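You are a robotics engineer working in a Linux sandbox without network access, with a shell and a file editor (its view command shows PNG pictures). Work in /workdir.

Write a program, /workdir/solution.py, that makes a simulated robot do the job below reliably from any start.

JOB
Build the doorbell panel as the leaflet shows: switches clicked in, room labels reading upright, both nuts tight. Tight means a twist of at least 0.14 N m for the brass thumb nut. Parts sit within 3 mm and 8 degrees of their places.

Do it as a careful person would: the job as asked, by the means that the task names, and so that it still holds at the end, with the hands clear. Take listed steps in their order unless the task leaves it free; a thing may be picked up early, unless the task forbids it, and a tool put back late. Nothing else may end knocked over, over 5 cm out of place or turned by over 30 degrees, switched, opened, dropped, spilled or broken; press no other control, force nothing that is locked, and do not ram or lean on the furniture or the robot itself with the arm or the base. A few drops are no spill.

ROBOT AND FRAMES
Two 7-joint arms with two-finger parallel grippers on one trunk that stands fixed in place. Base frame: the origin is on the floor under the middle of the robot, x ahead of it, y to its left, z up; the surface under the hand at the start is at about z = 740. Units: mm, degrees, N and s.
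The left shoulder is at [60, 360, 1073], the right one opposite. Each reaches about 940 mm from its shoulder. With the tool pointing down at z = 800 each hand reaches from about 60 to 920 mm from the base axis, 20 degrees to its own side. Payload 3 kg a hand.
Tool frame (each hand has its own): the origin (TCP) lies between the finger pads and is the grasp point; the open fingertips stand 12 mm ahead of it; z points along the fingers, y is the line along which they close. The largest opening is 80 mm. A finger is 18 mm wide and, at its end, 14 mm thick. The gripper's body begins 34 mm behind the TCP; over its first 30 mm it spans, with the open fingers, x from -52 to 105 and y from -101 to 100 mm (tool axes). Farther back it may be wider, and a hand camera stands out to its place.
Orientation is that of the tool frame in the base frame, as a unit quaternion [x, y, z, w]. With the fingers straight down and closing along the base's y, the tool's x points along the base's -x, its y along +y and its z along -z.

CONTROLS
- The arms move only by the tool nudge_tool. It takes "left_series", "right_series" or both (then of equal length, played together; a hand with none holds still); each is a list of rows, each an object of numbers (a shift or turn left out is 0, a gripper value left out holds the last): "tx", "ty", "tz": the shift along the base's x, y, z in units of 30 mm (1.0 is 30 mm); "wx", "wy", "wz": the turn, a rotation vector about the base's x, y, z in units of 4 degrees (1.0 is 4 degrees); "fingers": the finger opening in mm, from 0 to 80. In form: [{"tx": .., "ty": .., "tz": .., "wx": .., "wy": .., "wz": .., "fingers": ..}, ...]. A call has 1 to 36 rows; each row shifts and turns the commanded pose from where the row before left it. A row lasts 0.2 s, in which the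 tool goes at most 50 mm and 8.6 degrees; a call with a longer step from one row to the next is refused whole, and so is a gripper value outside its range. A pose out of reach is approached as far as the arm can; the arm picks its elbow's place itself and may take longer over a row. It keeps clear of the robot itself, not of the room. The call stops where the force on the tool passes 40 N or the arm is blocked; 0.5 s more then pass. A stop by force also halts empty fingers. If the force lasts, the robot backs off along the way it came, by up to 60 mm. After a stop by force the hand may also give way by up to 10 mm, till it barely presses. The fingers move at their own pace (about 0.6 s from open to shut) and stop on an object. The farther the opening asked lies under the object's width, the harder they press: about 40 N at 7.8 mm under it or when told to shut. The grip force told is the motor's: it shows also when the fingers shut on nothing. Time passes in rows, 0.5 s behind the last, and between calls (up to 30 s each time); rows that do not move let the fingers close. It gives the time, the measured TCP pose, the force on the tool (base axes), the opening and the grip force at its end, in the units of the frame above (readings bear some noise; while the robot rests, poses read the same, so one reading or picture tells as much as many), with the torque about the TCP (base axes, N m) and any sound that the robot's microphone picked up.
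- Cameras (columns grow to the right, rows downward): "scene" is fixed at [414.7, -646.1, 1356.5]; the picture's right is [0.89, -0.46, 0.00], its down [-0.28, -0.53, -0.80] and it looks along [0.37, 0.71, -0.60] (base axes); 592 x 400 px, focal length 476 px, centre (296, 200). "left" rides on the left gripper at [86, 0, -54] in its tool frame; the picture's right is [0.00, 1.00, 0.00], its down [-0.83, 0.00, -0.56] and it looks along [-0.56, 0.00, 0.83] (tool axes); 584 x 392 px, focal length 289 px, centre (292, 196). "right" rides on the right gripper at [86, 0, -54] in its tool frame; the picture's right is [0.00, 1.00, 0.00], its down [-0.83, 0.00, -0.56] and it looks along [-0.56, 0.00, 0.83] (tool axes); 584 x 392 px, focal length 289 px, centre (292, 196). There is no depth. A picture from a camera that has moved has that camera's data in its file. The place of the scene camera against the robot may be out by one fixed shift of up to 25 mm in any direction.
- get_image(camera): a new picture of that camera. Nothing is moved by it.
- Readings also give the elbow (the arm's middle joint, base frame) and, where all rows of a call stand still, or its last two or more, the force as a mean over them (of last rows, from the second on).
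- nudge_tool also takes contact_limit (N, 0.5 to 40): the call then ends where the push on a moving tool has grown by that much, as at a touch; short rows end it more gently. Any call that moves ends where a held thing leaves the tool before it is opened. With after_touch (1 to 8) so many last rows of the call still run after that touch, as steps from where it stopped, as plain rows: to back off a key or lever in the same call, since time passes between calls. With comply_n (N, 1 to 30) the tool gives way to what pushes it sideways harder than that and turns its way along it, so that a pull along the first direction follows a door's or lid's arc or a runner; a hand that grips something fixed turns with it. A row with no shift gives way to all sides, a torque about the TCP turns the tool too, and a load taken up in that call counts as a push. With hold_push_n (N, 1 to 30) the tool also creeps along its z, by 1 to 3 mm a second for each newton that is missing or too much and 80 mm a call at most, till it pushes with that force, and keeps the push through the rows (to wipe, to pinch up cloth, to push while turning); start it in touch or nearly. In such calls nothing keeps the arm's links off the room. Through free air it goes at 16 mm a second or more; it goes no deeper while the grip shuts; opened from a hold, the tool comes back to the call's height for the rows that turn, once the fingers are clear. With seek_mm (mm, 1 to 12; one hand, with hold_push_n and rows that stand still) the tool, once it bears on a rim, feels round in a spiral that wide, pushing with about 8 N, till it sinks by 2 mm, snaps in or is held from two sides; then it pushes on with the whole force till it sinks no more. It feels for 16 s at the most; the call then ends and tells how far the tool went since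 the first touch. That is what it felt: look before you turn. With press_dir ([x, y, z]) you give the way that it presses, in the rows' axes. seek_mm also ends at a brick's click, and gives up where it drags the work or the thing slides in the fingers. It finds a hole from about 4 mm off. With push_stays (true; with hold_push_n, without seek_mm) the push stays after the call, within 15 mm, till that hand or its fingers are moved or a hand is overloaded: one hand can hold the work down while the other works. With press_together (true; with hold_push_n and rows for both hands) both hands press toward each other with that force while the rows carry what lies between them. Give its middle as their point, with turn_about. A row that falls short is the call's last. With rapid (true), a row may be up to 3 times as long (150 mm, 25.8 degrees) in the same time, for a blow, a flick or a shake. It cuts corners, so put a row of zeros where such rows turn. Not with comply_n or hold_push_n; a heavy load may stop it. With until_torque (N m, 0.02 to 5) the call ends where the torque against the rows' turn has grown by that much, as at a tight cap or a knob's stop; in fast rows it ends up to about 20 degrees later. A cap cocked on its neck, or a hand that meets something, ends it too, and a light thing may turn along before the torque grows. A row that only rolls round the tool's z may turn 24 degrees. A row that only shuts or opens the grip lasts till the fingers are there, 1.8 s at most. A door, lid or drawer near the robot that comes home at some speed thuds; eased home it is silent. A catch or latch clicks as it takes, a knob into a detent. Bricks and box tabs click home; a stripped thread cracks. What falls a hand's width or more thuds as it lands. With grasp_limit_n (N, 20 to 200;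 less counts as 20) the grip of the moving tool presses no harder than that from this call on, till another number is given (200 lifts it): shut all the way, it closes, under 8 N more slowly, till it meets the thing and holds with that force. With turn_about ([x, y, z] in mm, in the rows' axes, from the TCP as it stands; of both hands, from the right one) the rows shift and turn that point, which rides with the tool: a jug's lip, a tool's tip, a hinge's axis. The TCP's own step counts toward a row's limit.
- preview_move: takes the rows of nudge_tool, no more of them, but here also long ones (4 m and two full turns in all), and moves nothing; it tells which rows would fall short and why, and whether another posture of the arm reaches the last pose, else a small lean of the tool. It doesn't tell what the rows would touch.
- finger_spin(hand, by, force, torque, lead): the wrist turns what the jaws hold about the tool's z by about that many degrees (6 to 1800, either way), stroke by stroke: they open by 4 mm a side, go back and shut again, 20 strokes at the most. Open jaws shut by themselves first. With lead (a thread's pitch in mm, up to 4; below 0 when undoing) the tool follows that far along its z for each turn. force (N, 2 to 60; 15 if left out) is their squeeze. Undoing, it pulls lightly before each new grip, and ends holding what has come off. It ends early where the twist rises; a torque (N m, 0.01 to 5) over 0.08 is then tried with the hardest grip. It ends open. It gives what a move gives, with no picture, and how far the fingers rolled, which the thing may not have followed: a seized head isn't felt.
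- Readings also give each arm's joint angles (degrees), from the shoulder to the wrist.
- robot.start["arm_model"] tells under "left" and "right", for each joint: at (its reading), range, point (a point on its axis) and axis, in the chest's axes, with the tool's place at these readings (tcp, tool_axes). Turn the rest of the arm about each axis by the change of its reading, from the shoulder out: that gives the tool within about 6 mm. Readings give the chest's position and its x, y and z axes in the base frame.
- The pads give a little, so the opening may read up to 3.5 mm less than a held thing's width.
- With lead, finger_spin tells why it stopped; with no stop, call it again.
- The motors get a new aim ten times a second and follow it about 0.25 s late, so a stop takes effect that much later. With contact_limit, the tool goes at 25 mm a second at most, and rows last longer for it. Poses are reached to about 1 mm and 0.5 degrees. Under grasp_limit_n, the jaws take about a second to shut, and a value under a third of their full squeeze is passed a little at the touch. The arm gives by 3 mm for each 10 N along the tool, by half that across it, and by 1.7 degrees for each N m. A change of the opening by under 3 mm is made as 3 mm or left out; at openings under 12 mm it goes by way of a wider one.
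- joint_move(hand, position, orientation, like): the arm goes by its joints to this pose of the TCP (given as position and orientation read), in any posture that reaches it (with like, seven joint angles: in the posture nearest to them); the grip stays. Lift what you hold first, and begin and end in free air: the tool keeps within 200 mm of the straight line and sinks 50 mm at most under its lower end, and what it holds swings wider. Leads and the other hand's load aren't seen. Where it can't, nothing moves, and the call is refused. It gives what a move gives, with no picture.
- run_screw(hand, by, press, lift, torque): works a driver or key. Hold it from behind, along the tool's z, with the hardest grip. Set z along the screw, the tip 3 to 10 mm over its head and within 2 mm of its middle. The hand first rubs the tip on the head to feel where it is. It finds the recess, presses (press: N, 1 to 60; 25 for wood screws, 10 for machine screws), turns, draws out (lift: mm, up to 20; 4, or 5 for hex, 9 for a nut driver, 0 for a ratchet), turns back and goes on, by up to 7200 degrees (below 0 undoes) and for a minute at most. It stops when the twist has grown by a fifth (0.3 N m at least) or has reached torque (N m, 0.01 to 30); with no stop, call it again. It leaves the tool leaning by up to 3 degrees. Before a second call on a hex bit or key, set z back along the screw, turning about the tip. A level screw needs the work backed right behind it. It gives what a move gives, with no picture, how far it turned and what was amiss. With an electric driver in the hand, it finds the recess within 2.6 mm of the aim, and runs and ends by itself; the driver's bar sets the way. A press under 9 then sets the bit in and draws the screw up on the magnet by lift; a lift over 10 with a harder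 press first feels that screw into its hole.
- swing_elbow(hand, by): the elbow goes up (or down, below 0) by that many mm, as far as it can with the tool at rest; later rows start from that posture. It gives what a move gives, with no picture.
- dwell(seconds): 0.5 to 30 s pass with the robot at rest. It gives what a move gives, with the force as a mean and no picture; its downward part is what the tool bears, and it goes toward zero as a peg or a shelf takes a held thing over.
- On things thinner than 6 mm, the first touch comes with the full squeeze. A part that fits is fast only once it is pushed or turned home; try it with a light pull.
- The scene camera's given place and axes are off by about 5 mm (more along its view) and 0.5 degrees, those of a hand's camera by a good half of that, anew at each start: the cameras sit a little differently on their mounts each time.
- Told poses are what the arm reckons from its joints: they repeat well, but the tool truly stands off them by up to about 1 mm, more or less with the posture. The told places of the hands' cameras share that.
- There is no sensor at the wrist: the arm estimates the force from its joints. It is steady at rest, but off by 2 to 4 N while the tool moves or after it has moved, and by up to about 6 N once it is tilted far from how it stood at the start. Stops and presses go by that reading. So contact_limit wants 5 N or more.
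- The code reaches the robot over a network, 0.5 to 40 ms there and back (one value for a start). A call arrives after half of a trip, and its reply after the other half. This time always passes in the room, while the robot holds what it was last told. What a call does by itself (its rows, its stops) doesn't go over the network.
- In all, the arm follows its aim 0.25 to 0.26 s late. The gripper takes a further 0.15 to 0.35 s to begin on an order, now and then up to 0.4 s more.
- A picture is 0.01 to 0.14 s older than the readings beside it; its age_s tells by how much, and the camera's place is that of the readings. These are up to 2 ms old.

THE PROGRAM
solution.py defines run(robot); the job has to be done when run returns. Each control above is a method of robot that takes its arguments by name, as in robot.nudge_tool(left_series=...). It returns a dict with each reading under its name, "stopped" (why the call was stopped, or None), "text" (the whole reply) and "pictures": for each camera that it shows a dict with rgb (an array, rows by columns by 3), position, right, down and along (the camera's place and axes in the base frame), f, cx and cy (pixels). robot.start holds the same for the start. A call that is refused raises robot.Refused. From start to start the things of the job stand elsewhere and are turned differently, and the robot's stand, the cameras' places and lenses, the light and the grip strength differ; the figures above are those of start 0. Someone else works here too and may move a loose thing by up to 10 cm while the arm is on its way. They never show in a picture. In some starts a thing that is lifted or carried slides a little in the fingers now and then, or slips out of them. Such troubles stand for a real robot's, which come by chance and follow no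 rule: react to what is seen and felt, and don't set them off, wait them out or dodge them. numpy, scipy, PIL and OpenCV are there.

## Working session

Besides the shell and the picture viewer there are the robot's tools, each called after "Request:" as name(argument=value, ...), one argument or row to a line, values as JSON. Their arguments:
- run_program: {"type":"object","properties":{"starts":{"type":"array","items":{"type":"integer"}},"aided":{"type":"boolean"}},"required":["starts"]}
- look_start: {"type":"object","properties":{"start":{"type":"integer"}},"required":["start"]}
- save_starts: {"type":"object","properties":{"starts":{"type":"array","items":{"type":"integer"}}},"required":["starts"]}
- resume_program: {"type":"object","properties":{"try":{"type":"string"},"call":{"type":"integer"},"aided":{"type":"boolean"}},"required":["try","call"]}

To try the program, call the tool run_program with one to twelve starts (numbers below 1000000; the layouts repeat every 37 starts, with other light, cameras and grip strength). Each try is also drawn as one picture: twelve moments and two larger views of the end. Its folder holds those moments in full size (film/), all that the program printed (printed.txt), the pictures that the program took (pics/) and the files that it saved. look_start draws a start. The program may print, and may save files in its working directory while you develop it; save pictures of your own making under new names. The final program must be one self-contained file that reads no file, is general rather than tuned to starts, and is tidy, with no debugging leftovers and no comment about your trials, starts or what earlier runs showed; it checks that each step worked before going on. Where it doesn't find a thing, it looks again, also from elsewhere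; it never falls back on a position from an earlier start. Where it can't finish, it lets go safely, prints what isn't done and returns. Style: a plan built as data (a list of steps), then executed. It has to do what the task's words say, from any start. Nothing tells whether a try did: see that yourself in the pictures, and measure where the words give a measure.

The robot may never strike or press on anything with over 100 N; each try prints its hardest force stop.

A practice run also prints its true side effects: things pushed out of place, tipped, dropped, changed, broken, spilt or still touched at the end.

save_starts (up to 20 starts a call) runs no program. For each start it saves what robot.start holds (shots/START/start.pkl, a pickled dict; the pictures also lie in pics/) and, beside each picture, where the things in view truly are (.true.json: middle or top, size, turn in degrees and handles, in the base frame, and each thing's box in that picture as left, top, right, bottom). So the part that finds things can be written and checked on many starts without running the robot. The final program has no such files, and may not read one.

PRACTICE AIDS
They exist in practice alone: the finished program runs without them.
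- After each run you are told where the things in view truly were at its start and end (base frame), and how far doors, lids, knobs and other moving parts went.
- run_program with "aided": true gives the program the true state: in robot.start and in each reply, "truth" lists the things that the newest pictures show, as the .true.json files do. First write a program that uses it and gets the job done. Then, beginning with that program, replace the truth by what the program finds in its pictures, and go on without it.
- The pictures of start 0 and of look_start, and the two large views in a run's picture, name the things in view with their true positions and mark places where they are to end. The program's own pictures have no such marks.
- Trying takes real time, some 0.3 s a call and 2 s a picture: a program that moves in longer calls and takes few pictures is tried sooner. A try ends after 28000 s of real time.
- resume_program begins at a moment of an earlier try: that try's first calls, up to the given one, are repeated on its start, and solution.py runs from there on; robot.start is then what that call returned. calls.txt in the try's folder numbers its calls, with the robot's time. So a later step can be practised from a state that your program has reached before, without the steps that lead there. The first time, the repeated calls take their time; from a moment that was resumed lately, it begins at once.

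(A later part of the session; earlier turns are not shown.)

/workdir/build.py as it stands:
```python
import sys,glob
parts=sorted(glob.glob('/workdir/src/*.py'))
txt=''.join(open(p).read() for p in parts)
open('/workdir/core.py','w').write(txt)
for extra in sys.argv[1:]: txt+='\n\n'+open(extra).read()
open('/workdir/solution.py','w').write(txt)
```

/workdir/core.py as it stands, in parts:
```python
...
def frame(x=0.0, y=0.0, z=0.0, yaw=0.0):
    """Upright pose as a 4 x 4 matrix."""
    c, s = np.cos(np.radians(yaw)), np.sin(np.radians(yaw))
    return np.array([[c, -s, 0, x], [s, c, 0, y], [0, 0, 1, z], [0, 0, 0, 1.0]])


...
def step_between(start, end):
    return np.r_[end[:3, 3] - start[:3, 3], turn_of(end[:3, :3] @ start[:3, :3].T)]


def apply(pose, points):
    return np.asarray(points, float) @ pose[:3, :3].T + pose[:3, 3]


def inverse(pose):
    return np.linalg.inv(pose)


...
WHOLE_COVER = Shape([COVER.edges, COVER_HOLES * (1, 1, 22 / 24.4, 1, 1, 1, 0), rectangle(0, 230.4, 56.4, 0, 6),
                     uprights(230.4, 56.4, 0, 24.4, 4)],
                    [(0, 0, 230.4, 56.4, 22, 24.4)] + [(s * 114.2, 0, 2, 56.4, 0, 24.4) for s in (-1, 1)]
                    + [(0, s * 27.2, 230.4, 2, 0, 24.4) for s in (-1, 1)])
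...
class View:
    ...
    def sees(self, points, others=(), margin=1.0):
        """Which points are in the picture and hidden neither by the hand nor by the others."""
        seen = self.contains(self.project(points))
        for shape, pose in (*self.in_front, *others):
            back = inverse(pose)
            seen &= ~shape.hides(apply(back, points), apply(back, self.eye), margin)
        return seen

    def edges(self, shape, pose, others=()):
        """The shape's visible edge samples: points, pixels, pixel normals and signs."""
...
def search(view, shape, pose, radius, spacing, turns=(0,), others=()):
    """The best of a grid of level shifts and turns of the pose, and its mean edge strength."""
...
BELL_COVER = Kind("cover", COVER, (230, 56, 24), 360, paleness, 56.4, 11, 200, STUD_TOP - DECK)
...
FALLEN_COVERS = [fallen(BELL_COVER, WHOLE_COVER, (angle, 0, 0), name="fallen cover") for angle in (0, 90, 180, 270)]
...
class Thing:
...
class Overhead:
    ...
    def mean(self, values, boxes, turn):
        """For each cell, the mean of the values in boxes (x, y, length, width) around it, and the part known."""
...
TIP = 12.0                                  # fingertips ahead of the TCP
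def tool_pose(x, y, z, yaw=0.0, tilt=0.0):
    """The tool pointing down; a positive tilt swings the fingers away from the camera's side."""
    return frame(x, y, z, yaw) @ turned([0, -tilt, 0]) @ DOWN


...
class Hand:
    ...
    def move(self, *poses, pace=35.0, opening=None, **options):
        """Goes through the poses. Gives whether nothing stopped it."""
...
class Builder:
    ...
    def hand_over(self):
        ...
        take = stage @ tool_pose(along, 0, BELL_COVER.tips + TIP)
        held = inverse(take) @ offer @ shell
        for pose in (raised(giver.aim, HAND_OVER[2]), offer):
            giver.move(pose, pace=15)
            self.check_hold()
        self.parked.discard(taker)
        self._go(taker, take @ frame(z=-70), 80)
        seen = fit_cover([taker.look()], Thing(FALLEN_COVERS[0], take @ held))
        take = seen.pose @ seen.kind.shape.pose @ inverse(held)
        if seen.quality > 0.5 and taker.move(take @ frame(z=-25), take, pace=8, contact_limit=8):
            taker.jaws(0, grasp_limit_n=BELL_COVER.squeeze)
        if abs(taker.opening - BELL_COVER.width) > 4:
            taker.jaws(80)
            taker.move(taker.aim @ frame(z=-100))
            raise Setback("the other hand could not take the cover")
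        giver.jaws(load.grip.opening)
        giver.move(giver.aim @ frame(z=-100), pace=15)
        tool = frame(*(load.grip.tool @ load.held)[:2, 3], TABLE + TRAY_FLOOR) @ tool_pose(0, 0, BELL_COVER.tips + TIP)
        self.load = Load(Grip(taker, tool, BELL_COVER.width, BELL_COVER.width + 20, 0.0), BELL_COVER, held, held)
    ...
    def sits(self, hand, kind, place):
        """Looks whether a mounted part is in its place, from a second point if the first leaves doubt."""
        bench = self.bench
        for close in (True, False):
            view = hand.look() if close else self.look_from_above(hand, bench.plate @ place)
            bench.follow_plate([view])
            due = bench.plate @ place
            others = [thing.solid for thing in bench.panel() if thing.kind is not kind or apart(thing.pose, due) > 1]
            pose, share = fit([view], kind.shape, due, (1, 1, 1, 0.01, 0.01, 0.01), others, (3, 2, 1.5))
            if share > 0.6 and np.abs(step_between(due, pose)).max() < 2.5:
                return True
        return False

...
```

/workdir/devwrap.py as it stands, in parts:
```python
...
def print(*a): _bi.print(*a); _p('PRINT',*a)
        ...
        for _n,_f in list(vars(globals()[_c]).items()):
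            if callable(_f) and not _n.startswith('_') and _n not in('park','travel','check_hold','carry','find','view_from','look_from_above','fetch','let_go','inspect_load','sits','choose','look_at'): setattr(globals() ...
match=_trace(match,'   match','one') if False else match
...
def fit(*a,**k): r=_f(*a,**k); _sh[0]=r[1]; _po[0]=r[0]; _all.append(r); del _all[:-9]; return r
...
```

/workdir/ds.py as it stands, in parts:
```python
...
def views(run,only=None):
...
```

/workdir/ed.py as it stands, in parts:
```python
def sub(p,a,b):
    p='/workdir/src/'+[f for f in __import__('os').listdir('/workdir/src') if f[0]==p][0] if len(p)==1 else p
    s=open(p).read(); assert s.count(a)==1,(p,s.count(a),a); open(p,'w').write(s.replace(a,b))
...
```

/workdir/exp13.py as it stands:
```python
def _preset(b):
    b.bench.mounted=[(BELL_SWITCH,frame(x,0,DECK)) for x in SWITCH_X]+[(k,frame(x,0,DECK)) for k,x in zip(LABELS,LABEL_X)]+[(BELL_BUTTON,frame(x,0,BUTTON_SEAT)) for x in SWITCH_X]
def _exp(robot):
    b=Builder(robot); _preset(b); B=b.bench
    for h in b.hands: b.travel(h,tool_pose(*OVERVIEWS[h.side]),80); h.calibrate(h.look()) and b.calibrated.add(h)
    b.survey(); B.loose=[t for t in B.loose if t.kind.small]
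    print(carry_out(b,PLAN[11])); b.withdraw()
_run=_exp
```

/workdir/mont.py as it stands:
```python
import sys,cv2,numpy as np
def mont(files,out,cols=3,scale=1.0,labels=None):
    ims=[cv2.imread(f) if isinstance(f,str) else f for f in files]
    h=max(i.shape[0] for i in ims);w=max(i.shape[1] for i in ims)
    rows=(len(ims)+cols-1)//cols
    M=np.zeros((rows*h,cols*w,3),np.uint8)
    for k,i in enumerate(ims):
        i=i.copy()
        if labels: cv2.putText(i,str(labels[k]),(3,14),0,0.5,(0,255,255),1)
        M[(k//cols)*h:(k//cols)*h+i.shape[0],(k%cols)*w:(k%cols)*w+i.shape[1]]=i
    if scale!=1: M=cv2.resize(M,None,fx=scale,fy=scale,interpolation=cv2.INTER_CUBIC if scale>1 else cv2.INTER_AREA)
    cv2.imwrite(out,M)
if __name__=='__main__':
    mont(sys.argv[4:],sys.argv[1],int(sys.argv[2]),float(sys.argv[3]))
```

```bash
cd /workdir && cat src/e_bench.py src/f_grips.py src/h_plan.py; cat ds.py lk.py
```

```text
# ---------------------------------------------------------------- what is on the table

class Relief:
    """Heights of things on a raster of 1 mm, grown sideways by a margin. Behind x = back it rises steeply."""

    ORIGIN = np.array([350.0, -700.0])

    def __init__(self, things, margin=0, back=np.inf):
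        self.heights = np.full((750, 1400), TABLE, np.float32)
        hulls = [apply(thing.pose, hull) for thing in things for hull in thing.kind.shape.hulls]
        for hull in sorted(hulls, key=lambda points: points[:, 2].max()):
            outline = cv2.convexHull(np.round((hull[:, :2] - self.ORIGIN)[:, ::-1] * 16).astype(np.int32))
            cv2.fillConvexPoly(self.heights, outline, float(hull[:, 2].max()), shift=4)
        self.heights = cv2.dilate(self.heights, cv2.getStructuringElement(cv2.MORPH_ELLIPSE, (2 * margin + 1,) * 2))
        behind = self.ORIGIN[0] + np.arange(len(self.heights)) - back
        self.heights[behind > 30] = TABLE + 1.7 * behind[behind > 30, None]

    def under(self, points):
        cells = np.clip(np.round(points[:, :2] - self.ORIGIN).astype(int), 0, np.array(self.heights.shape) - 1)
        return self.heights[cells[:, 0], cells[:, 1]]

    def headroom(self, pose, points):
        """The least height above the relief of these points, given in the pose's frame."""
        points = apply(pose, points)
        return float((points[:, 2] - self.under(points)).min())


def footprint(kind, margin=0.0):
    x, y = np.abs(kind.shape.corners[:, :2]).max(0) + margin
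    return patch((-x, x), (-y, y), 0, 4)


class Bench:
    """What the pictures have shown of the table and the things on it."""

    def __init__(self):
        self.plate = None       # pose of the back plate
        self.trays = []
        self.loose = []
        self.strays = set()     # names of parts of which one may lie tipped over, or on the plate
        self.mounted = []       # kinds and places, in the plate's frame
        self.edge = None        # the table's near edge: x = edge[0] + edge[1] * y
        self.back = np.inf      # the work lies before this x

    def panel(self):
        """The plate and what has been mounted on it."""
        if self.plate is None:
            return []
        return [Thing(BACK_PLATE, self.plate)] + [Thing(kind, self.plate @ place) for kind, place in self.mounted]

    def assembly(self):
        """The plate with all that is on it, as one kind of thing."""
        parts = [(PLATE, 0, 0)] + [(kind.shape, place[0, 3], place[2, 3]) for kind, place in self.mounted]
        return replace(BACK_PLATE, shape=joined(parts))

    def covered(self):
        return any(kind is BELL_COVER for kind, _ in self.mounted)

    def relief(self, margin, without=None, doubt=0.0):
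        """The heights of all that is known. The trays, seen from afar only, may stand off by the doubt."""
        trays = [replace(tray, pose=shifted(tray.pose, *shift))
                 for tray in self.trays for shift in set(product((-doubt, doubt), repeat=2))]
        things = self.panel() + trays + [thing for thing in self.loose if thing is not without]
        return Relief(things, margin, self.back)

    def inset(self, pose):
        """How far a pose lies behind the table's edge."""
        return pose[0, 3] - self.edge[0] - self.edge[1] * pose[1, 3]

    def floor(self, point):
        """Height of the table or the tray at a point."""
        inside = any((np.abs(apply(inverse(tray.pose), point)[:2]) < (129, 99)).all() for tray in self.trays)
        return TABLE + TRAY_FLOOR * inside

    def over_plate(self, point, margin=0.0):
        return self.plate is not None and bool(
            (np.abs(apply(inverse(self.plate), point)[:2]) < (128 + margin, 55 + margin)).all())

    def resting_places(self, view, kind, point):
        """Where a part could stand that the picture shows in the direction of this point."""
        on_plate = [WOOD, DECK + 24] if self.covered() else [WOOD, DECK, LABEL_RIM - 1]
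        for level in [0.0, TRAY_FLOOR] + on_plate * (kind.name in self.strays):
            foot = view.on_level(view.project(point), TABLE + level + 0.45 * kind.size[2])
            foot[2] = TABLE + level
            if self.over_plate(foot) if level in on_plate else foot[2] == self.floor(foot):
                if level in on_plate or not self.over_plate(foot):
                    yield frame(*foot)

    def measure(self, view, kind, pose, radius=4):
        """Looks for a loose part around a pose, and for a label also reads which way is up."""
        others = [thing.solid for thing in self.panel()] if self.over_plate(pose[:3, 3], 20) else ()
        turns = (0,) if not kind.period else (-8, -4, 0, 4, 8)
        thing = match(view, kind, pose, radius, turns, others)
        if kind in LABELS and not reads_upright(view, thing.pose):
            thing.pose = spun(thing.pose, 180)
        return thing

    def identify(self, view, kind, foot):
        """The best fit of a kind of part near a point on the ground, whichever way it is turned."""
        rough = [silhouette(view, kind, spun(foot, turn), 18) for turn in range(0, kind.period or 1, 10)]
        best = best_of(rough)
        if best.quality < 0.1:
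            return []
        if kind.tipped:
            poses = [thing.pose for thing in rough[::2] if thing.quality > 0.75 * best.quality]
        else:
            poses = [spun(best.pose, turn) for turn in ((0, 22.5, 45, 67.5) if kind is BELL_SWITCH else (0,))]
        return [best_of(self.measure(view, kind, pose) for pose in poses or [best.pose])]

    def notice(self, view):
        """Brings the list of loose small parts up to date with a picture."""
        above, found = Overhead(view, TABLE + 10, 2.0), []
        for kind, all_postures in SMALL_PARTS.items():
            mounted = [view.project(thing.corners).mean(0) for thing in self.panel() if thing.kind is kind]
            for pose in above.patches(kind, 8):
                size = 14 * view.focal / np.linalg.norm(pose[:3, 3] - view.eye)
                if all(np.linalg.norm(view.project(pose[:3, 3]) - pixel) > size for pixel in mounted):
                    for foot in self.resting_places(view, kind, pose[:3, 3]):
                        for posture in all_postures if kind.name in self.strays else [kind]:
                            found += self.identify(view, posture, foot)
        found = [thing for thing in found if thing.quality > 0.3 and view.sees(thing.corners).all()
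                 and thing.pose[0, 3] < self.back + 20]
        found += [thing for thing in self.loose if not self.is_gone(view, thing) and not any(
            other.kind.name == thing.kind.name and apart(thing.pose, other.pose) < 16 for other in found)]
        self.loose = []
        for thing in sorted(found, key=lambda entry: -entry.quality):
            if all(apart(thing.pose, other.pose) > 18 for other in self.loose):
                self.loose.append(thing)

    def is_gone(self, view, thing):
        """Whether the picture shows that a small part is no longer where it was."""
        return (thing.kind.small and view.sees(thing.corners, margin=3.0).all()
                and view.sees(thing.corners, [other.solid for other in self.panel()]).mean() > 0.4
                and silhouette(view, thing.kind, thing.pose, 6).quality < 0.12)

    def notice_large(self, views):
        """Finds the plate and the trays in overviews."""
        plate = best_of(thing for view in views for thing in find_large(view, self.assembly(), TABLE))
        if plate and plate.quality > 0.37:
            self.plate = on_table(plate.pose)
        for view in views:
            for tray in find_large(view, TEAL_TRAY, TABLE):
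                if tray.quality > 0.42 and view.sees(tray.corners).mean() > 0.6:
                    self.trays = [other for other in self.trays if apart(other.pose, tray.pose) > 150]
                    self.trays.append(Thing(TEAL_TRAY, on_table(tray.pose)))

    def follow_plate(self, views):
        """Measures the plate, with all that is on it, anew in close pictures. Gives whether it did."""
        panel, start = self.assembly(), on_table(self.plate)
        for radius, turns in ((4, (-1, 0, 1)), (15, range(-9, 10, 3))):
            seen = match(views[0], panel, start, radius, turns, height=0.3)
            if seen.quality > 0.3:
                self.plate, _ = fit(views, panel.shape, seen.pose, (5, 5, 0.3, 0.01, 0.01, 5), (), (2, 1.5, 1.5),
                                    on_table(seen.pose))
                return True
        return False


# ---------------------------------------------------------------- choosing grips and places

SPARE_REACH = 3.0       # mm that an arm must have to spare
SPARE_ROOM = 1.5        # mm that the gripper must keep above anything
TILT_RANGE = (-52, 34)  # how far the tool can tilt with its fingertips at the table
SLANTS = ((180, 34), (0, -52), (0, -44), (180, 26), (0, -26))      # turns and tilts for taking a fallen part


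@dataclass
class Grip:
    """A way to take a thing, and where the thing is to go."""
    hand: Hand
    tool: np.ndarray
    width: float
    opening: float
    cost: float
    stop: np.ndarray = None     # the tool's pose where the thing is first set down again, if it has to be

    def fits(self, relief, tool):
        return (self.hand.margin(tool) > SPARE_REACH
                and relief.headroom(tool, underside(self.width, self.opening)) > SPARE_ROOM)


def grips(hands, thing, tilts, any_way):
    """The ways to take a thing, the best first: square to it, or any way round."""
    kind, options = thing.kind, []
    offsets = (0, -4, 4) if kind.small else (0, -30, 30, -60, 60)
    for turn in range(0, 360, 15):
        yaw, width, skew = wrap(turn + heading(thing.pose) * bool(kind.period)), kind.width, 0
        if kind.period and turn % min(kind.period, 180):
            width, skew = np.ptp(kind.shape.corners @ frame(yaw=turn)[:3, 1]), 1 + abs(wrap(turn, 90))
        if skew and not (any_way and kind.small):
            continue
        for hand, tilt, slack, higher, offset in product(hands, tilts, (11, 7, 4), (0, 2, 4), offsets):
            cost = abs(yaw) / 30 + abs(tilt) / 2 + (11 - slack) / 2 + 2.5 * higher + 1.5 * abs(offset) ** 0.5 + skew
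            rank = cost + hands.index(hand) - hand.outward * thing.pose[1, 3] / 300
            options.append((rank, cost, hand, yaw, width, tilt, slack, higher, offset))
    for _, cost, hand, yaw, width, tilt, slack, higher, offset in sorted(options, key=lambda option: option[0]):
        tool = tool_pose(*thing.pose[:3, 3], yaw, tilt)
        tool[:2, 3] += offset * tool[:2, 0] - 6.0 * tool[:2, 2]
        tool[2, 3] += kind.tips + higher + TIP * np.cos(np.radians(tilt)) + 9 * abs(np.sin(np.radians(tilt)))
        yield Grip(hand, tool, round(width, 1), round(width + 2 * slack), cost)


def in_hand(thing, tool):
    """The thing's pose in the tool frame once the fingers have centred it and turned it square to them."""
    off = wrap(heading(thing.pose) - heading(tool), 90)
    alike = thing.kind.period in (0, 90)
    held = inverse(tool) @ frame(*thing.pose[:3, 3], heading(tool) if alike else heading(thing.pose) - off)
    held[1, 3] = 0.0
    return held


def tool_at(hand, kind, held, seat):
    """The tool's pose that brings a held thing to its seat, the way round that suits the wrist best."""
    turns = (0, 180) if kind.period in (0, 90) else (0,)
    return min((spun(seat, turn) @ inverse(held) for turn in turns), key=lambda tool: abs(wrap(heading(tool))))


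def direct_grip(hands, thing, seat, relief):
    """The best grip with which one hand can take the thing and also put it into its seat."""
    for grip in grips(hands, thing, (0,), False):
        there = tool_at(grip.hand, thing.kind, in_hand(thing, grip.tool), seat)
        if grip.hand.margin(there) > SPARE_REACH and grip.fits(relief, grip.tool):
            return grip
    return None


def free_spots(bench, thing, near):
    """Poses for the thing on flat ground with nothing close by, those nearest to a pose first."""
    kind, relief, yaw = thing.kind, bench.relief(6, thing), heading(thing.pose)
    ground = footprint(kind, 14.0 if kind.tipped and kind.small else 2.0)
    spots = [frame(x, y, 0, yaw) for x in range(560, 860, 10) for y in range(-420, 421, 10)]
    if not kind.small:
        spots += [frame(x, y, 0, 180 * round(yaw / 180)) for x in range(650, 760, 20) for y in range(-480, 481, 10)]
        spots += [tray.pose @ frame(0, y, 0, 180 * round((yaw - heading(tray.pose)) / 180))
                  for tray in bench.trays for y in (-40, 0, 40)]
    for spot in sorted(spots, key=lambda pose: apart(pose, near)):
        spot[2, 3] = bench.floor(spot[:3, 3])
        if (bench.inset(spot) > max(50, kind.size[0] / 2)
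                and (np.abs(relief.under(apply(spot, ground)) - spot[2, 3]) < 1.5).all()):
            yield spot


def cover_grips(hand, cover, relief):
    """The ways to take the fallen cover, each with its pose in the tool frame: across it, or by one open wall."""
    _, across, height = cover.kind.size
    holds = [(0.0, across)] + [(s * (across / 2 - 1), 2.0) for s in (-1, 1)] * (cover.kind.tipped == 180)
    ahead = 0 if cover.pose[0, 0] > 0 else 180
    for depth, ease, (y, width), slack, x in product((13, 9, 5), (0, 0.5, 1), holds, (10, 5), (-20, -50, 10, -80)):
        square = cover.pose @ frame(yaw=ahead) @ tool_pose(x, y, height - depth + TIP)
        upright = tool_pose(*square[:3, 3], heading(square))
        grip = Grip(hand, stepped(square, ease * step_between(square, upright)), width, width + 2 * slack, 0.0)
        if all(grip.fits(relief, grip.tool @ frame(z=-back)) for back in (0, 10, 20, 30)):
            yield grip, inverse(square) @ cover.pose


def slanting_grips(hands, thing, relief):
    """The ways to take a fallen part from its top side, each with how far the tool can then swing it back."""
    kind = thing.kind
    needed = kind.tipped - kind.righted.tipped
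    up = turned([0, needed, 0])[:3, 2]
    turns = (0,) if kind.period else range(0, 360, 30)
    for (yaw, tilt), slack, turn, hand in product(SLANTS, (11, 6), turns, hands):
        pose, tool = spun(thing.pose, turn), tool_pose(0, 0, 0, yaw, tilt)
        tips = apply(tool, [(-9, 0, TIP), (9, 0, TIP)])
        z = 2.8 - tips[:, 2].min()
        x = ((kind.shape.corners @ up).min() + 3.5 - (tips @ up).min() - z * up[2]) / up[0]
        grip = Grip(hand, pose @ shifted(tool, x, 0, z), kind.width, round(kind.size[1] + 2 * slack), 0)
        swing = min(needed, abs(tilt - TILT_RANGE[tilt < 0]))
        if swing > needed - 20 and grip.fits(relief, grip.tool):
            yield grip, pose, swing


def righting_grip(hands, bench, thing, relief):
    """A grip with which a fallen part can be swung back and set down on its next side."""
    spots = list(islice(free_spots(bench, thing, thing.pose), 0, 600, 3))
    for grip, pose, swing in islice(slanting_grips(hands, thing, relief), 6):
        swung = grounded(thing.kind.shape, turned([0, -swing, 0])) @ inverse(pose) @ grip.tool
        for spot, yaw in product(spots, (0, 45, -45, 90, -90)):
            stop = frame(*spot[:3, 3], yaw - heading(swung)) @ swung
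            if grip.hand.margin(stop) > 15 and grip.fits(relief, stop):
                return replace(grip, stop=stop)
    return None


def relay_grip(hands, bench, thing, seat, relief):
    """The best grip with which the thing can be moved to where it can be righted, or taken for mounting."""
    able = [hand for hand in hands if hand.margin(tool_pose(*seat[:3, 3] + (0, 0, 20))) > SPARE_REACH]

    def leads_on(spot):
        if thing.kind.tipped:
            return any(slanting_grips(hands, Thing(thing.kind, spot), roomy))
        if any(hand.margin(tool_pose(*spot[:3, 3] + (0, 0, 20))) > 20 for hand in able):
            onward = direct_grip(hands, Thing(thing.kind, spot), seat, relief)
            return onward is not None and onward.cost < 5
        return False

    tried, roomy = set(), bench.relief(8, thing)
    for grip in grips(hands, thing, range(-32, 33, 4), True):
        if grip.hand not in tried and grip.fits(relief, grip.tool):
            tried.add(grip.hand)
            held = inverse(thing.pose) @ grip.tool
            for spot, turn in product(free_spots(bench, thing, thing.pose), (0, 60, -60) if thing.kind.tipped else (0,)):
                if grip.fits(relief, spun(spot, turn) @ held) and leads_on(spun(spot, turn)):
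                    return replace(grip, stop=spun(spot, turn) @ held)
    return None


def berth(hands, bench):
    """Where to slide the plate, along a free way, so that the hands reach its places."""
    relief, ground = Relief(bench.trays + bench.loose, 4), footprint(BACK_PLATE)
    near_end = -np.sign(bench.plate[0, 0])
    options = []
    for along, across, turn in product(range(0, 261, 10), range(-40, 41, 10), range(-12, 13, 4)):
        goal = bench.plate @ frame(near_end * along, across, 0, turn)
        if bench.inset(goal) > 70:
            spare = np.array([[hand.margin(goal @ tool_pose(x, 0, 45) @ frame(yaw=90 + 90 * near_end)) for hand in hands]
                              for x in SWITCH_X + LABEL_X + STUD_X])
            cost = (20 * max(0, 12 - spare.max(1).min()) + 8 * (spare < 8).sum()
                    + max(0, 110 - bench.inset(goal)) / 3 + along / 20 + abs(across) / 3 + abs(turn) / 2)
            options.append((cost, goal))

    def crowding(pose):
        return (relief.under(apply(pose, ground)) > TABLE + 1).sum()

    for _, goal in sorted(options, key=lambda option: option[0]):
        step = step_between(bench.plate, goal)
        if all(crowding(stepped(bench.plate, t * step)) <= crowding(bench.plate) for t in np.linspace(0, 1, 20)):
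            return goal
    return bench.plate


# ---------------------------------------------------------------- the plan

@dataclass(frozen=True)
class Step:
    name: str
    action: object
    arguments: tuple = ()
    vital: bool = True      # the later steps cannot be done without it


PLAN = [
    Step("find the parts", Builder.survey),
    Step("draw the back plate within reach", Builder.draw_plate_near),
    *[Step(f"click in switch {number}", Builder.mount, (BELL_SWITCH, x, DECK, Builder.click_in))
      for number, x in enumerate(SWITCH_X, 1)],
    *[Step(f"set the {kind.name} upright", Builder.mount, (kind, x, DECK, Builder.insert))
      for kind, x in zip(LABELS, LABEL_X)],
    *[Step(f"set button {number}", Builder.mount, (BELL_BUTTON, x, BUTTON_SEAT, Builder.insert))
      for number, x in enumerate(SWITCH_X, 1)],
    Step("put the cover on", Builder.mount, (BELL_COVER, 0.0, DECK, Builder.insert)),
    *[step for number, x in enumerate(STUD_X, 1) for step in (
        Step(f"set nut {number} on its stud", Builder.mount, (THUMB_NUT, x, NUT_START, Builder.insert)),
        Step(f"tighten nut {number}", Builder.tighten, (x,), vital=False))],
    Step("slide the panel back to where the plate lay", Builder.put_plate_back),
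]
ATTEMPTS = 5


def attempt(builder, action, *arguments):
    """Gives None if the action went through, else what went wrong."""
    try:
        action(builder, *arguments)
    except (Setback, builder.robot.Refused, ValueError, cv2.error) as trouble:
        return str(trouble)
    return None


def carry_out(builder, step):
    """Tries a step, a few times at most, till it goes through. Gives whether it did."""
    for _ in range(ATTEMPTS):
        trouble = attempt(builder, step.action, *step.arguments)
        if trouble is None:
            return True
        print(f"{step.name}: {trouble}")
        attempt(builder, Builder.recover)
    return False


def run(robot):
    builder = Builder(robot)
    undone = [step.name for step in PLAN]
    for step in PLAN:
        if carry_out(builder, step):
            undone.remove(step.name)
        elif step.vital:
            break
    attempt(builder, Builder.withdraw)
    print("Not done: " + "; ".join(undone) if undone else "The doorbell panel is built.")
"""views(run) -> list of (call no, side, View, truth list) from a run's log.pkl, with the cameras calibrated as in the program"""
import pickle,glob,cv2,numpy as np,re
from core import *
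from mont import mont
class Fake:
    def __init__(s,start): s.start=start
    def get_image(s,camera): return s.next
def dec(o):
    o=dict(o); o['pictures']={k:{a:(cv2.imdecode(np.frombuffer(b,np.uint8),1) if a=='rgb' else b) for a,b in v.items()} for k,v in o['pictures'].items()}; return o
def load(run): return pickle.load(open(glob.glob(f'/workdir/runs/{run}')[0]+'/log.pkl','rb'))
def views(run,only=None):
    log=load(run); rb=Fake(log[0][2]); H={s:Hand(rb,s) for s in('left','right')}; done=set(); out=[]
    for i,(n,kw,o) in enumerate(log[1:],1):
        if isinstance(o,str) or n=='preview_move': continue
        if n!='get_image':
            for h in H.values(): h.take(o,None)
            continue
        s=kw['camera']
        if s=='scene' or (only is not None and s in done and i not in only): continue
        rb.next=dec(o); v=H[s].look()
        if s not in done:
            if H[s].calibrate(v): done.add(s)
            v=H[s].look()
        if only is None or i in only: out.append((i,s,v,o.get('truth')))
    return out
def tpose(t): return frame(t['centre'][0],t['centre'][1],t['foot_top_z'][0],t['yaw']+90)
def bright(v): return np.clip((v.rgb[:,:,::-1]/255.)**.7*255,0,255).astype(np.uint8).copy()
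def overlay(v,shape,pose,half=70,scale=4,others=()):
    _,px,_,_=v.edges(shape,pose,others); c=v.project(apply(pose,[0,0,10]))
    M=np.array([[scale,0,(half-c[0])*scale],[0,scale,(half-c[1])*scale]])
    im=cv2.warpAffine(bright(v),M,(2*half*scale,2*half*scale),flags=cv2.INTER_CUBIC)
    for p in px@M[:,:2].T+M[:,2]: cv2.circle(im,tuple(int(round(a*16)) for a in p),20,(255,0,255),-1,cv2.LINE_AA,4)
    return im
# lk.py RUN cols scale callnumbers...  -> v/a.png
import sys
from ds import *
log=load(sys.argv[1]); ims=[]
for n in sys.argv[4:]:
    o=dec(log[int(n)][2]); ims.append(np.clip((list(o['pictures'].values())[0]['rgb'][:,:,::-1]/255.)**.7*255,0,255).astype(np.uint8).copy())
mont(ims,'v/a.png',int(sys.argv[2]),float(sys.argv[3]),sys.argv[4:])
```

```bash
cd /workdir && python3 build.py devwrap.py exp13.py >/dev/null; grep -n "hand_over\|#2[5-9]\|#3[0-4] \|#5[6-9]\|#6[0-2] " runs/040_start35/trace.txt | cut -c1-220 | head -40; cat > t38.py <<'E'
from ds import *
for n,s,v,tr in views('040_start35',[31,60]):
    c=[t for t in (tr or []) if 'cover' in t['name']]
    print(n,s,np.round(v.tool[:3,3],1),c[:1])
    take=v.tool@frame(z=70)
    best=[]
    for turn in (0,180):
      for along in (-80,-60,60,80):
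        held=inverse(frame(yaw=turn)@tool_pose(along,0,BELL_COVER.tips+TIP))
        held=inverse(tool_pose(along,0,BELL_COVER.tips+TIP))@frame(yaw=turn)
        g=Thing(FALLEN_COVERS[0],take@held)
        pose,share=fit([v],WHOLE_COVER,g.pose@g.kind.shape.pose,(20,20,20,20,10,10),(),(8,6,4,3,2,1.5,1.5))
        print(turn,along,round(share,2),round(search(v,WHOLE_COVER,pose,0,1.0)[1],2),round(v.sees(apply(pose,WHOLE_COVER.edges[:,:3])).mean(),2),np.round(step_between(g.pose,pose),1))
E
python3 t38.py
```

```text
58:   #25 t469.9 nudge l [634.2, -119.0, 780.1] F[1.5, 0.2, 2.1] w21.8 g0.2 {'contact_limit': 8} 
59:   #26 t471.2 nudge l [634.2, -119.0, 779.3] F[1.5, 0.2, 2.2] w2.0 g46.8 {'grasp_limit_n': 200} 
60:   #27 t473.3 nudge l [634.3, -119.2, 829.8] F[-0.4, -0.1, -1.7] w2.0 g47.0  
61:> hand_over
64:   #28 t476.2 nudge l [633.8, -119.0, 989.6] F[0.8, 0.6, -1.7] w2.0 g47.2  
65:   #29 t479.4 nudge l [510.5, -0.4, 1016.9] F[4.5, -1.4, 1.9] w2.0 g47.1  
66:   #30 t482.9 nudge r [590.5, -93.3, 990.6] F[0.0, -0.4, 2.2] w79.5 g0.1  
67:   #31 look
68:   #32 t483.9 nudge r [590.4, -93.2, 990.6] F[-0.1, -0.3, 2.3] w79.5 g0.1  
69:   #33 t485.2 nudge r [590.6, -192.9, 990.0] F[-1.4, 1.0, 2.0] w79.5 g0.0  
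70:< hand_over RAISED Setback('the other hand could not take the cover')
77:   #34 t490.2 nudge l [648.8, 356.2, 1018.6] F[0.1, -0.2, -1.0] w2.0 g47.3  
123:   #56 t571.3 nudge l [649.8, 382.1, 813.6] F[1.1, -0.2, -2.0] w55.4 g47.1  
124:> hand_over
127:   #57 t574.4 nudge l [650.0, 382.4, 990.0] F[1.2, -0.9, -1.1] w55.4 g46.8  
128:   #58 t580.7 nudge l [509.7, -1.6, 990.7] F[5.1, -0.6, 1.8] w55.4 g47.0  
129:   #59 t584.3 nudge r [590.5, -93.3, 990.1] F[-1.6, -0.7, 2.2] w79.5 g0.0  
130:   #60 look
131:   #61 t585.3 nudge r [590.4, -93.3, 990.1] F[-1.6, -0.8, 2.3] w79.5 g0.1  
132:   #62 t586.6 nudge r [590.1, -193.2, 990.2] F[-0.1, 1.1, 3.0] w79.5 g0.0  
133:< hand_over RAISED Setback('the other hand could not take the cover')
187:> hand_over
196:< hand_over RAISED Setback('the other hand could not take the cover')
250:> hand_over
259:< hand_over RAISED Setback('the other hand could not take the cover')
313:> hand_over
322:< hand_over RAISED Setback('the other hand could not take the cover')
31 right [590.5 -93.3 990.6] [{'name': 'bell cover', 'centre': [530.0, -16.0, 990.0], 'size': [56.0, 230.0, 24.0], 'yaw': -13.0, 'tilt': 90, 'foot_top_z': [961.0, 1018.0]}]
0 -80 0.33 0.26 1.0 [-6.4 -5.7 -3.1 -8.3 -0.   1.4]
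0 -60 0.28 0.22 1.0 [-5.2 -5.  -2.4 -6.5 -0.1  1.9]
0 60 0.49 0.38 0.59 [-0.8 -3.7  0.2  1.2  0.2 -2.3]
0 80 0.37 0.29 0.51 [ 0.6 -5.   1.8  5.2  0.4 -1.3]
180 -80 0.3 0.23 1.0 [-6.5 -6.2 -3.4 -9.2 -0.   1.4]
180 -60 0.33 0.27 1.0 [-5.3 -5.4 -0.1  1.9  0.3  0.7]
180 60 0.65 0.4 0.57 [-0.5 -4.3  0.5  2.2  0.3 -1.8]
180 80 0.41 0.33 0.46 [-3.1 -3.5  0.3  0.6  0.3 -1.9]
60 right [590.5 -93.3 990.1] [{'name': 'bell cover', 'centre': [531.0, -13.0, 990.0], 'size': [56.0, 230.0, 24.0], 'yaw': -21.0, 'tilt': 90, 'foot_top_z': [961.0, 1019.0]}]
0 -80 0.35 0.28 1.0 [-3.6 -2.  -0.7 -2.5  0.5 -0.2]
0 -60 0.31 0.25 1.0 [-2.3 -3.1  2.7  8.1  0.6  0.1]
0 60 0.48 0.41 0.58 [-3.3 -0.7  1.6  1.6  0.1 -1.7]
0 80 0.51 0.38 0.5 [-2.2 -4.7  5.2 12.7  0.2 -0.6]
180 -80 0.35 0.24 1.0 [-2.6 -2.1  0.4  1.2  0.6 -0.3]
180 -60 0.37 0.28 1.0 [-3.4 -2.6  0.2  0.1  0.7 -1.1]
180 60 0.73 0.51 0.57 [-0.  -1.2  1.5  1.4  0.2  0.4]
180 80 0.41 0.31 0.49 [ 1.3 -0.9 -0.2 -4.4  0.2 -0.4]
```

```bash
cd /workdir && cat > /tmp/e.py <<'E'
from ed import *
sub('g','''        take = seen.pose @ seen.kind.shape.pose @ inverse(held)
        if seen.quality > 0.5 and taker.move(take @ frame(z=-25), take, pace=8, contact_limit=8):
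''','''        if seen.quality > 0.2:
            take = seen.pose @ seen.kind.shape.pose @ inverse(held)
        if taker.move(take @ frame(z=-25), take, pace=8, contact_limit=8):
''')
sub('g','''            pose, share = fit([view], kind.shape, due, (1, 1, 1, 0.01, 0.01, 0.01), others, (3, 2, 1.5))
            if share > 0.6 and''','''            pose, share = fit([view], kind.shape, due, (1, 1, 1.5, 0.01, 0.01, 0.01), others, (4, 3, 2, 1.5))
            if share > 0.55 and''')
E
PYTHONPATH=/workdir python3 /tmp/e.py; sed -i "s/_n not in('park',/_n not in('other','hand_for','park',/" devwrap.py; python3 build.py devwrap.py exp13.py; cat ed.py; cat exp11.py
```

```text
def sub(p,a,b):
    p='/workdir/src/'+[f for f in __import__('os').listdir('/workdir/src') if f[0]==p][0] if len(p)==1 else p
    s=open(p).read(); assert s.count(a)==1,(p,s.count(a),a); open(p,'w').write(s.replace(a,b))
def between(p,a,b,new):
    p='/workdir/src/'+[f for f in __import__('os').listdir('/workdir/src') if f[0]==p][0]
    s=open(p).read(); i=s.index(a); j=s.index(b,i); open(p,'w').write(s[:i]+new+s[j:])
def _preset(b):
    b.bench.mounted=[(BELL_SWITCH,frame(x,0,DECK)) for x in SWITCH_X]+[(k,frame(x,0,DECK)) for k,x in zip(LABELS,LABEL_X)]+[(BELL_BUTTON,frame(x,0,BUTTON_SEAT)) for x in SWITCH_X]
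def _exp(robot):
    n=int(open('/tmp/ctr').read()); open('/tmp/ctr','w').write(str(n+1))
    off=[10,20,30,42,55,70,110,-20,-35,25,35,15][n%12]
    b=Builder(robot); _preset(b); B=b.bench
    for h in b.hands: b.travel(h,tool_pose(*OVERVIEWS[h.side]),80); h.calibrate(h.look()) and b.calibrated.add(h)
    b.survey(); place=frame(0,0,DECK); b.fetch(BELL_COVER,place); h=b.load.hand
    goal=shifted(tool_at(h,BELL_COVER,b.load.held,B.plate@place),z=40); side=np.sign(apply(inverse(goal),h.pose[:3,3])[1])
    b.carry(goal@frame(y=side*(off+45)))
    h.move(goal@frame(y=side*(off-15)),pace=15,opening=80); b.load=None; h.rise()
    at=goal@frame(y=side*off*1.5)
    b.look_from_above(h,at); b.look_from_above(h,shifted(at,-40,70),900); b.look_from_above(h,shifted(at,-40,-70),900); b.overview()
    tr=next(l[2]['truth'] for l in robot.log[::-1] if l[0]=='get_image')
    print(off,[t for t in tr if t['name']=='bell cover'],_show(B.plate))
_run=_exp
```

Request:
resume_program(
  try="029_start35",
  call=207,
  aided=true,
)

```text
start 35: the program ran to its end; ended at 540 s after 64 calls; force stops 0; side effects: none; picture: runs/041_start35/film.png
truly, at the start (base frame, mm): bell back plate middle [752.0, -12.0, 768.0], turned 89.0 degrees; bell button middle [649.0, 338.0, 749.0], turned 48.0 degrees; red room label middle [731.0, -170.0, 756.0], turned -95.0 degrees; bell button middle [745.0, 220.0, 753.0], turned 90.0 degrees; yellow room label middle [661.0, -164.0, 756.0], turned -95.0 degrees; bell button middle [745.0, 162.0, 753.0], turned 90.0 degrees; blue room label middle [801.0, -177.0, 756.0], turned -95.0 degrees; bell cover middle [724.0, -256.0, 756.0], turned -95.0 degrees; bell switch middle [794.0, 350.0, 750.0], turned -32.0 degrees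; bell switch middle [670.0, 220.0, 754.0], turned -90.0 degrees; bell switch middle [670.0, 162.0, 754.0], turned -90.0 degrees; brass thumb nut middle [820.0, 260.0, 752.0], turned 90.0 degrees; brass thumb nut middle [820.0, 180.0, 752.0], turned 90.0 degrees; teal cover tray middle [727.0, -220.0, 746.0], turned -95.0 degrees; teal switch tray middle [745.0, 220.0, 746.0], turned -90.0 degrees
truly, at the end (base frame, mm): bell back plate middle [658.0, -11.0, 768.0], turned 85.0 degrees; bell button middle [728.0, -17.0, 785.0], turned 128.0 degrees; red room label middle [586.0, -5.0, 773.0], turned 85.0 degrees; bell button middle [670.0, -12.0, 785.0], turned 81.0 degrees; yellow room label middle [643.0, -10.0, 773.0], turned 85.0 degrees; bell button middle [612.0, -7.0, 785.0], turned 94.0 degrees; blue room label middle [701.0, -15.0, 773.0], turned 85.0 degrees; bell cover middle [658.0, -11.0, 773.0], turned 85.0 degrees; bell switch middle [728.0, -17.0, 771.0], turned -95.0 degrees; bell switch middle [670.0, -12.0, 771.0], turned -95.0 degrees; bell switch middle [612.0, -8.0, 771.0], turned -95.0 degrees; brass thumb nut middle [820.0, 260.0, 752.0], turned 90.0 degrees; brass thumb nut middle [820.0, 180.0, 752.0], turned 90.0 degrees; teal cover tray middle [727.0, -220.0, 746.0], turned -95.0 degrees; teal switch tray middle [745.0, 220.0, 746.0], turned -90.0 degrees
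True
```

View /workdir/runs/041_start35/film.png

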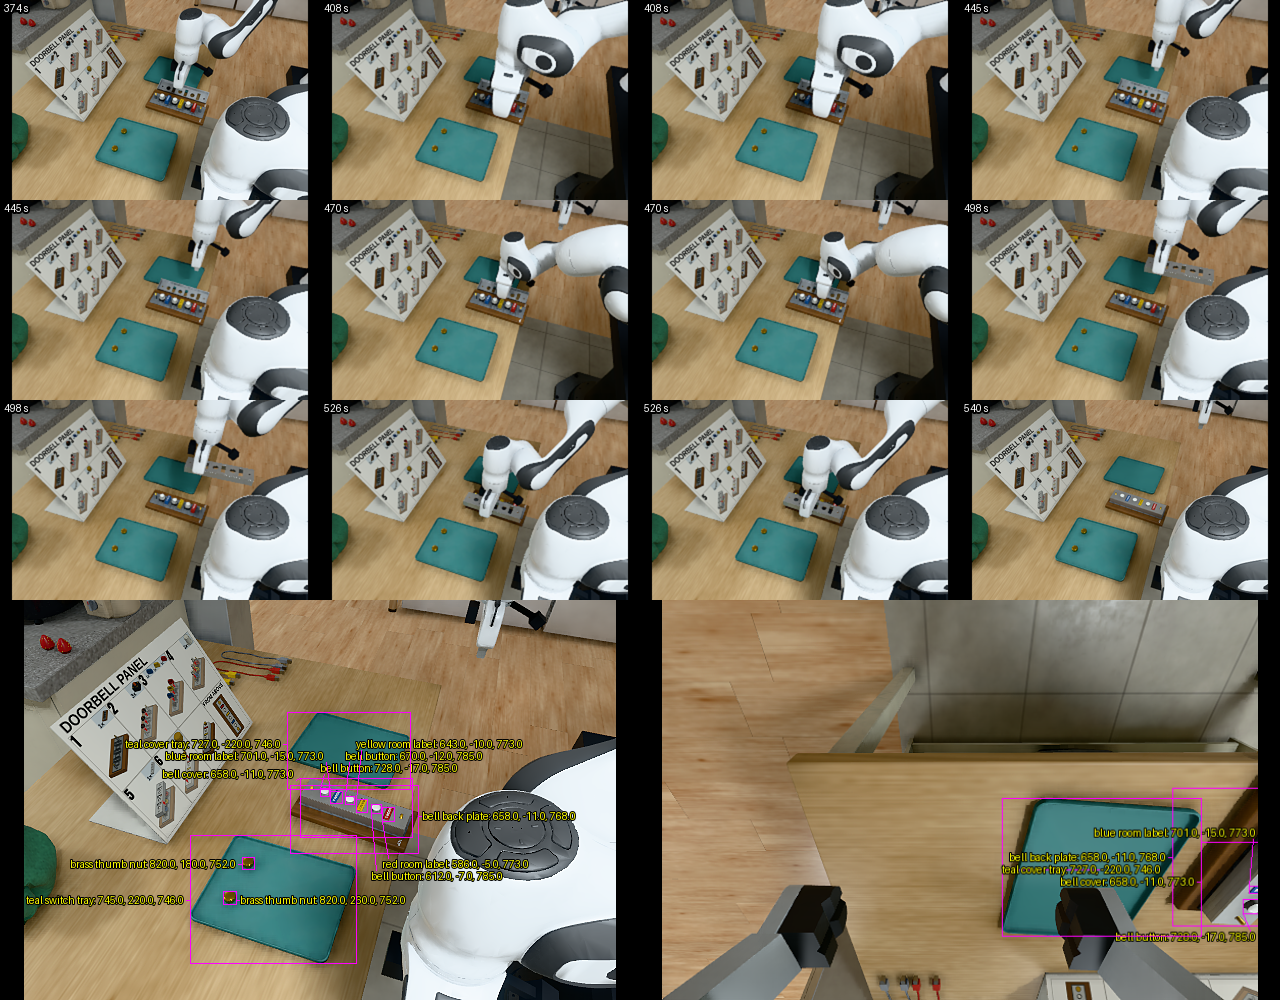

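```bash
cd /workdir && sed -n '/retrieve_cover/,$p' runs/041_start35/trace.txt | grep -v "notice\|look$" | cut -c1-200 | head -90
```

```text
> retrieve_cover
> find_cover
> overview 0
   #14 t408.4 nudge l [594.5, 169.8, 1009.7] F[0.4, 0.5, -0.8] w79.9 g0.1  
   #16 t410.9 nudge l [479.7, 400.5, 980.2] F[1.0, -1.3, -0.2] w79.9 g0.1  
   #17 t413.5 nudge r [560.1, -170.0, 1009.4] F[-0.3, -2.1, 0.6] w79.5 g0.1  
< overview  [View, View]
   #19 t445.2 nudge r [612.6, -161.7, 899.6] F[0.5, -1.7, 0.0] w79.5 g0.0  
   #21 t447.0 nudge r [612.6, -41.8, 899.3] F[-1.2, -0.4, 0.7] w79.5 g0.0  
< find_cover  fallen cover180(655.89 -102.32 749.38 175.02 16.79)
   #23 t464.4 nudge r [479.3, -399.2, 980.0] F[0.5, -0.2, -0.1] w79.5 g0.0  
   #24 t468.5 nudge l [634.9, -114.5, 808.7] F[1.1, 0.2, 0.3] w21.8 g0.0  
   #25 t470.5 nudge l [634.4, -119.0, 780.1] F[2.2, 0.9, 1.0] w21.8 g0.2 {'contact_limit': 8} 
   #26 t471.8 nudge l [634.5, -118.9, 779.3] F[2.1, 1.1, 1.0] w2.0 g47.0 {'grasp_limit_n': 200} 
   #27 t473.9 nudge l [634.5, -119.3, 829.9] F[0.1, -0.2, -2.0] w2.0 g46.9  
> hand_over
   #28 t476.8 nudge l [633.9, -118.8, 989.9] F[2.0, -0.7, -1.9] w2.0 g47.5  
   #29 t479.9 nudge l [509.8, 0.1, 1018.0] F[4.2, -0.7, 2.1] w2.0 g47.4  
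   #30 t483.5 nudge r [590.2, -92.7, 991.0] F[-0.6, 0.8, 2.7] w79.5 g0.0  
   #32 t487.1 nudge r [589.7, -22.6, 991.0] F[-1.4, 0.6, 1.9] w79.5 g0.0 {'contact_limit': 8} 
   #33 t488.4 nudge r [589.8, -22.8, 990.5] F[-1.3, 1.0, 2.3] w55.8 g46.8 {'grasp_limit_n': 200} 
   #34 t489.5 nudge l [509.5, -0.1, 1017.8] F[4.7, 0.9, 3.4] w22.1 g0.0  
   #35 t491.6 nudge l [509.4, 99.7, 1017.5] F[3.8, -1.7, 3.6] w22.1 g0.1  
   #36 t494.9 nudge l [479.7, 400.8, 981.2] F[-0.6, 0.3, 0.3] w22.1 g0.0  
   #37 t498.2 nudge r [589.7, -22.4, 990.1] F[0.4, -0.1, 0.5] w55.8 g46.9  
> unload
> set_down (788.22 -185.44 767.00 -5.37 0.00)
   #38 t501.7 nudge r [788.7, -185.3, 992.7] F[-1.1, -2.1, -1.4] w55.8 g46.5  
   #39 t506.2 nudge r [788.5, -185.3, 775.1] F[0.6, 0.2, 1.0] w55.8 g47.0  
   #40 t508.0 nudge r [788.3, -185.8, 767.9] F[1.3, 0.2, 1.5] w55.8 g46.7 {'contact_limit': 5} 
   #41 t509.1 nudge r [788.6, -185.5, 766.8] F[0.9, 0.2, 2.5] w69.0 g0.0  
   #42 t510.2 nudge r [788.5, -185.2, 815.3] F[-0.8, -1.0, 0.0] w69.0 g0.1  
     choose cover(728.56 -180.41 744.00 174.84 0.00) right(728.56 -180.41 767.00 -5.16 0.00) o78 c0.2
   #43 t511.1 nudge r [788.1, -185.1, 834.3] F[0.5, -0.8, 0.4] w69.0 g0.0  
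   #44 t512.4 nudge r [728.9, -180.3, 818.3] F[0.0, -1.1, 0.4] w79.9 g0.1  
     choose cover(727.95 -180.46 744.56 174.64 0.00) right(727.95 -180.46 767.56 -5.36 0.00) o78 c0.2
> grasp cover(727.95 -180.46 744.56 174.64 0.00) right(727.95 -180.46 767.56 -5.36 0.00) o78 c0.2
   #46 t515.9 nudge r [728.0, -180.9, 792.1] F[1.1, -0.4, 0.6] w79.9 g0.0  
> lower right (727.74 -180.65 767.56 -5.36 0.00)
   #48 t517.8 nudge r [727.8, -180.8, 767.8] F[-0.9, -0.6, 1.3] w79.9 g0.0 {'contact_limit': 8} 
   #49 t519.6 nudge r [727.7, -180.8, 767.8] F[-0.8, -0.5, 1.2] w55.8 g47.2 {'grasp_limit_n': 200} 
< grasp  True
     grasp q0.98 sh1.00 (727.74 -180.65 744.71 174.68 0.00) held(-0.03 0.00 23.09 180.00 0.00)
> align (0.00 0.00 21.00 -0.00 0.00)
   #50 t521.3 nudge r [727.3, -180.7, 825.9] F[0.0, -0.6, -2.0] w55.8 g47.2  
   #51 t523.4 nudge r [655.9, -71.9, 826.6] F[-0.3, -0.9, -1.0] w55.8 g47.0  
   #52 t524.4 nudge r [655.7, -72.1, 824.2] F[0.2, -0.4, -0.3] w55.8 g47.1  
   #54 t526.3 nudge r [664.0, 47.2, 825.6] F[-0.7, -2.3, -0.7] w55.8 g46.5  
   #55 t527.2 nudge r [663.7, 47.5, 823.8] F[-0.9, -1.7, 0.0] w55.8 g47.5  
     inspect_load q0.98 sh0.86 (663.90 47.72 800.51 175.82 0.13) held(-0.22 0.19 23.29 179.81 0.00)
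     plate (658.17 -11.11 741.01 174.45 0.00) q0.60 sh0.63
   #57 t528.9 nudge r [657.1, -11.6, 825.8] F[-1.1, -0.6, -0.6] w55.8 g47.0  
   #58 t529.8 nudge r [657.2, -11.5, 823.1] F[-1.1, -0.4, 0.0] w55.8 g47.5  
< align  (657.93 -11.28 785.30 -5.73 0.00)
   #59 t533.2 nudge r [658.2, -11.6, 786.8] F[-1.3, -0.2, 2.1] w55.8 g47.3 {'contact_limit': 6} 
   #60 t534.3 nudge r [657.9, -11.6, 785.7] F[-1.6, 0.0, 1.6] w69.0 g0.0  
   #61 t535.4 nudge r [658.2, -11.8, 833.7] F[-1.1, -1.3, 1.0] w69.0 g0.1  
     plate (657.82 -11.06 740.59 174.42 0.00) q0.79 sh0.93
     sits q0.79 sh1.00 (657.97 -11.09 761.71 174.42 0.00) rel(-0.15 0.02 21.12 -0.00 0.00)
PRINT True
> withdraw
   #63 t536.6 nudge r [658.2, -11.7, 834.6] F[-0.9, -1.7, 0.5] w69.0 g0.1  
   #64 t540.1 nudge r [479.2, -399.9, 980.5] F[0.0, -1.2, 0.8] w69.0 g0.0  
```

```bash
cd /workdir && ls -d runs/03*
```

```text
runs/030_start376
runs/031_start376
runs/032_start376
runs/033_start376
runs/034_start376
runs/035_start393
runs/036_start393
runs/037_start393
runs/038_start393
runs/039_start376
```

Request:
resume_program(
  try="031_start376",
  call=36,
  aided=true,
)

```text
start 376: the program ran to its end; ended at 387 s after 148 calls; force stops 0; side effects: bells switch2 on the floor; picture: runs/042_start376/film.png
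truly, at the start (base frame, mm): bell back plate middle [804.0, -40.0, 768.0], turned -86.0 degrees; bell button middle [778.0, 251.0, 753.0], turned -115.0 degrees; red room label middle [722.0, -209.0, 756.0], turned -76.0 degrees; bell button middle [745.0, 170.0, 753.0], turned 90.0 degrees; yellow room label middle [654.0, -226.0, 756.0], turned -76.0 degrees; bell button middle [745.0, 112.0, 753.0], turned 90.0 degrees; blue room label middle [790.0, -191.0, 756.0], turned -76.0 degrees; bell cover middle [743.0, -292.0, 756.0], turned -76.0 degrees; bell switch middle [746.0, 348.0, 750.0], turned 176.0 degrees; bell switch middle [670.0, 170.0, 754.0], turned -90.0 degrees; bell switch middle [670.0, 112.0, 754.0], turned -90.0 degrees; brass thumb nut middle [820.0, 210.0, 752.0], turned 90.0 degrees; brass thumb nut middle [820.0, 130.0, 752.0], turned 90.0 degrees; teal cover tray middle [734.0, -257.0, 746.0], turned -76.0 degrees; teal switch tray middle [745.0, 170.0, 746.0], turned -90.0 degrees
truly, at the end (base frame, mm): bell back plate middle [647.0, -42.0, 768.0], turned -85.0 degrees; bell button middle [778.0, 251.0, 753.0], turned -115.0 degrees; red room label middle [722.0, -209.0, 756.0], turned -76.0 degrees; bell button middle [745.0, 170.0, 753.0], turned 90.0 degrees; yellow room label middle [654.0, -226.0, 756.0], turned -76.0 degrees; bell button middle [745.0, 112.0, 753.0], turned 90.0 degrees; blue room label middle [790.0, -191.0, 756.0], turned -76.0 degrees; bell cover middle [744.0, -296.0, 756.0], turned -76.0 degrees; bell switch middle [746.0, 348.0, 750.0], turned 176.0 degrees; bell switch middle [670.0, 170.0, 754.0], turned -90.0 degrees; bell switch middle [482.0, -357.0, 11.0], turned 132.0 degrees; brass thumb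 nut middle [820.0, 210.0, 752.0], turned 90.0 degrees; brass thumb nut middle [820.0, 130.0, 752.0], turned 90.0 degrees; teal cover tray middle [734.0, -257.0, 746.0], turned -76.0 degrees; teal switch tray middle [745.0, 170.0, 746.0], turned -90.0 degrees
put the cover on: the back plate is not where it was
put the cover on: the back plate is not where it was
put the cover on: the back plate is not where it was
put the cover on: the back plate is not where it was
put the cover on: the back plate is not where it was
False
```

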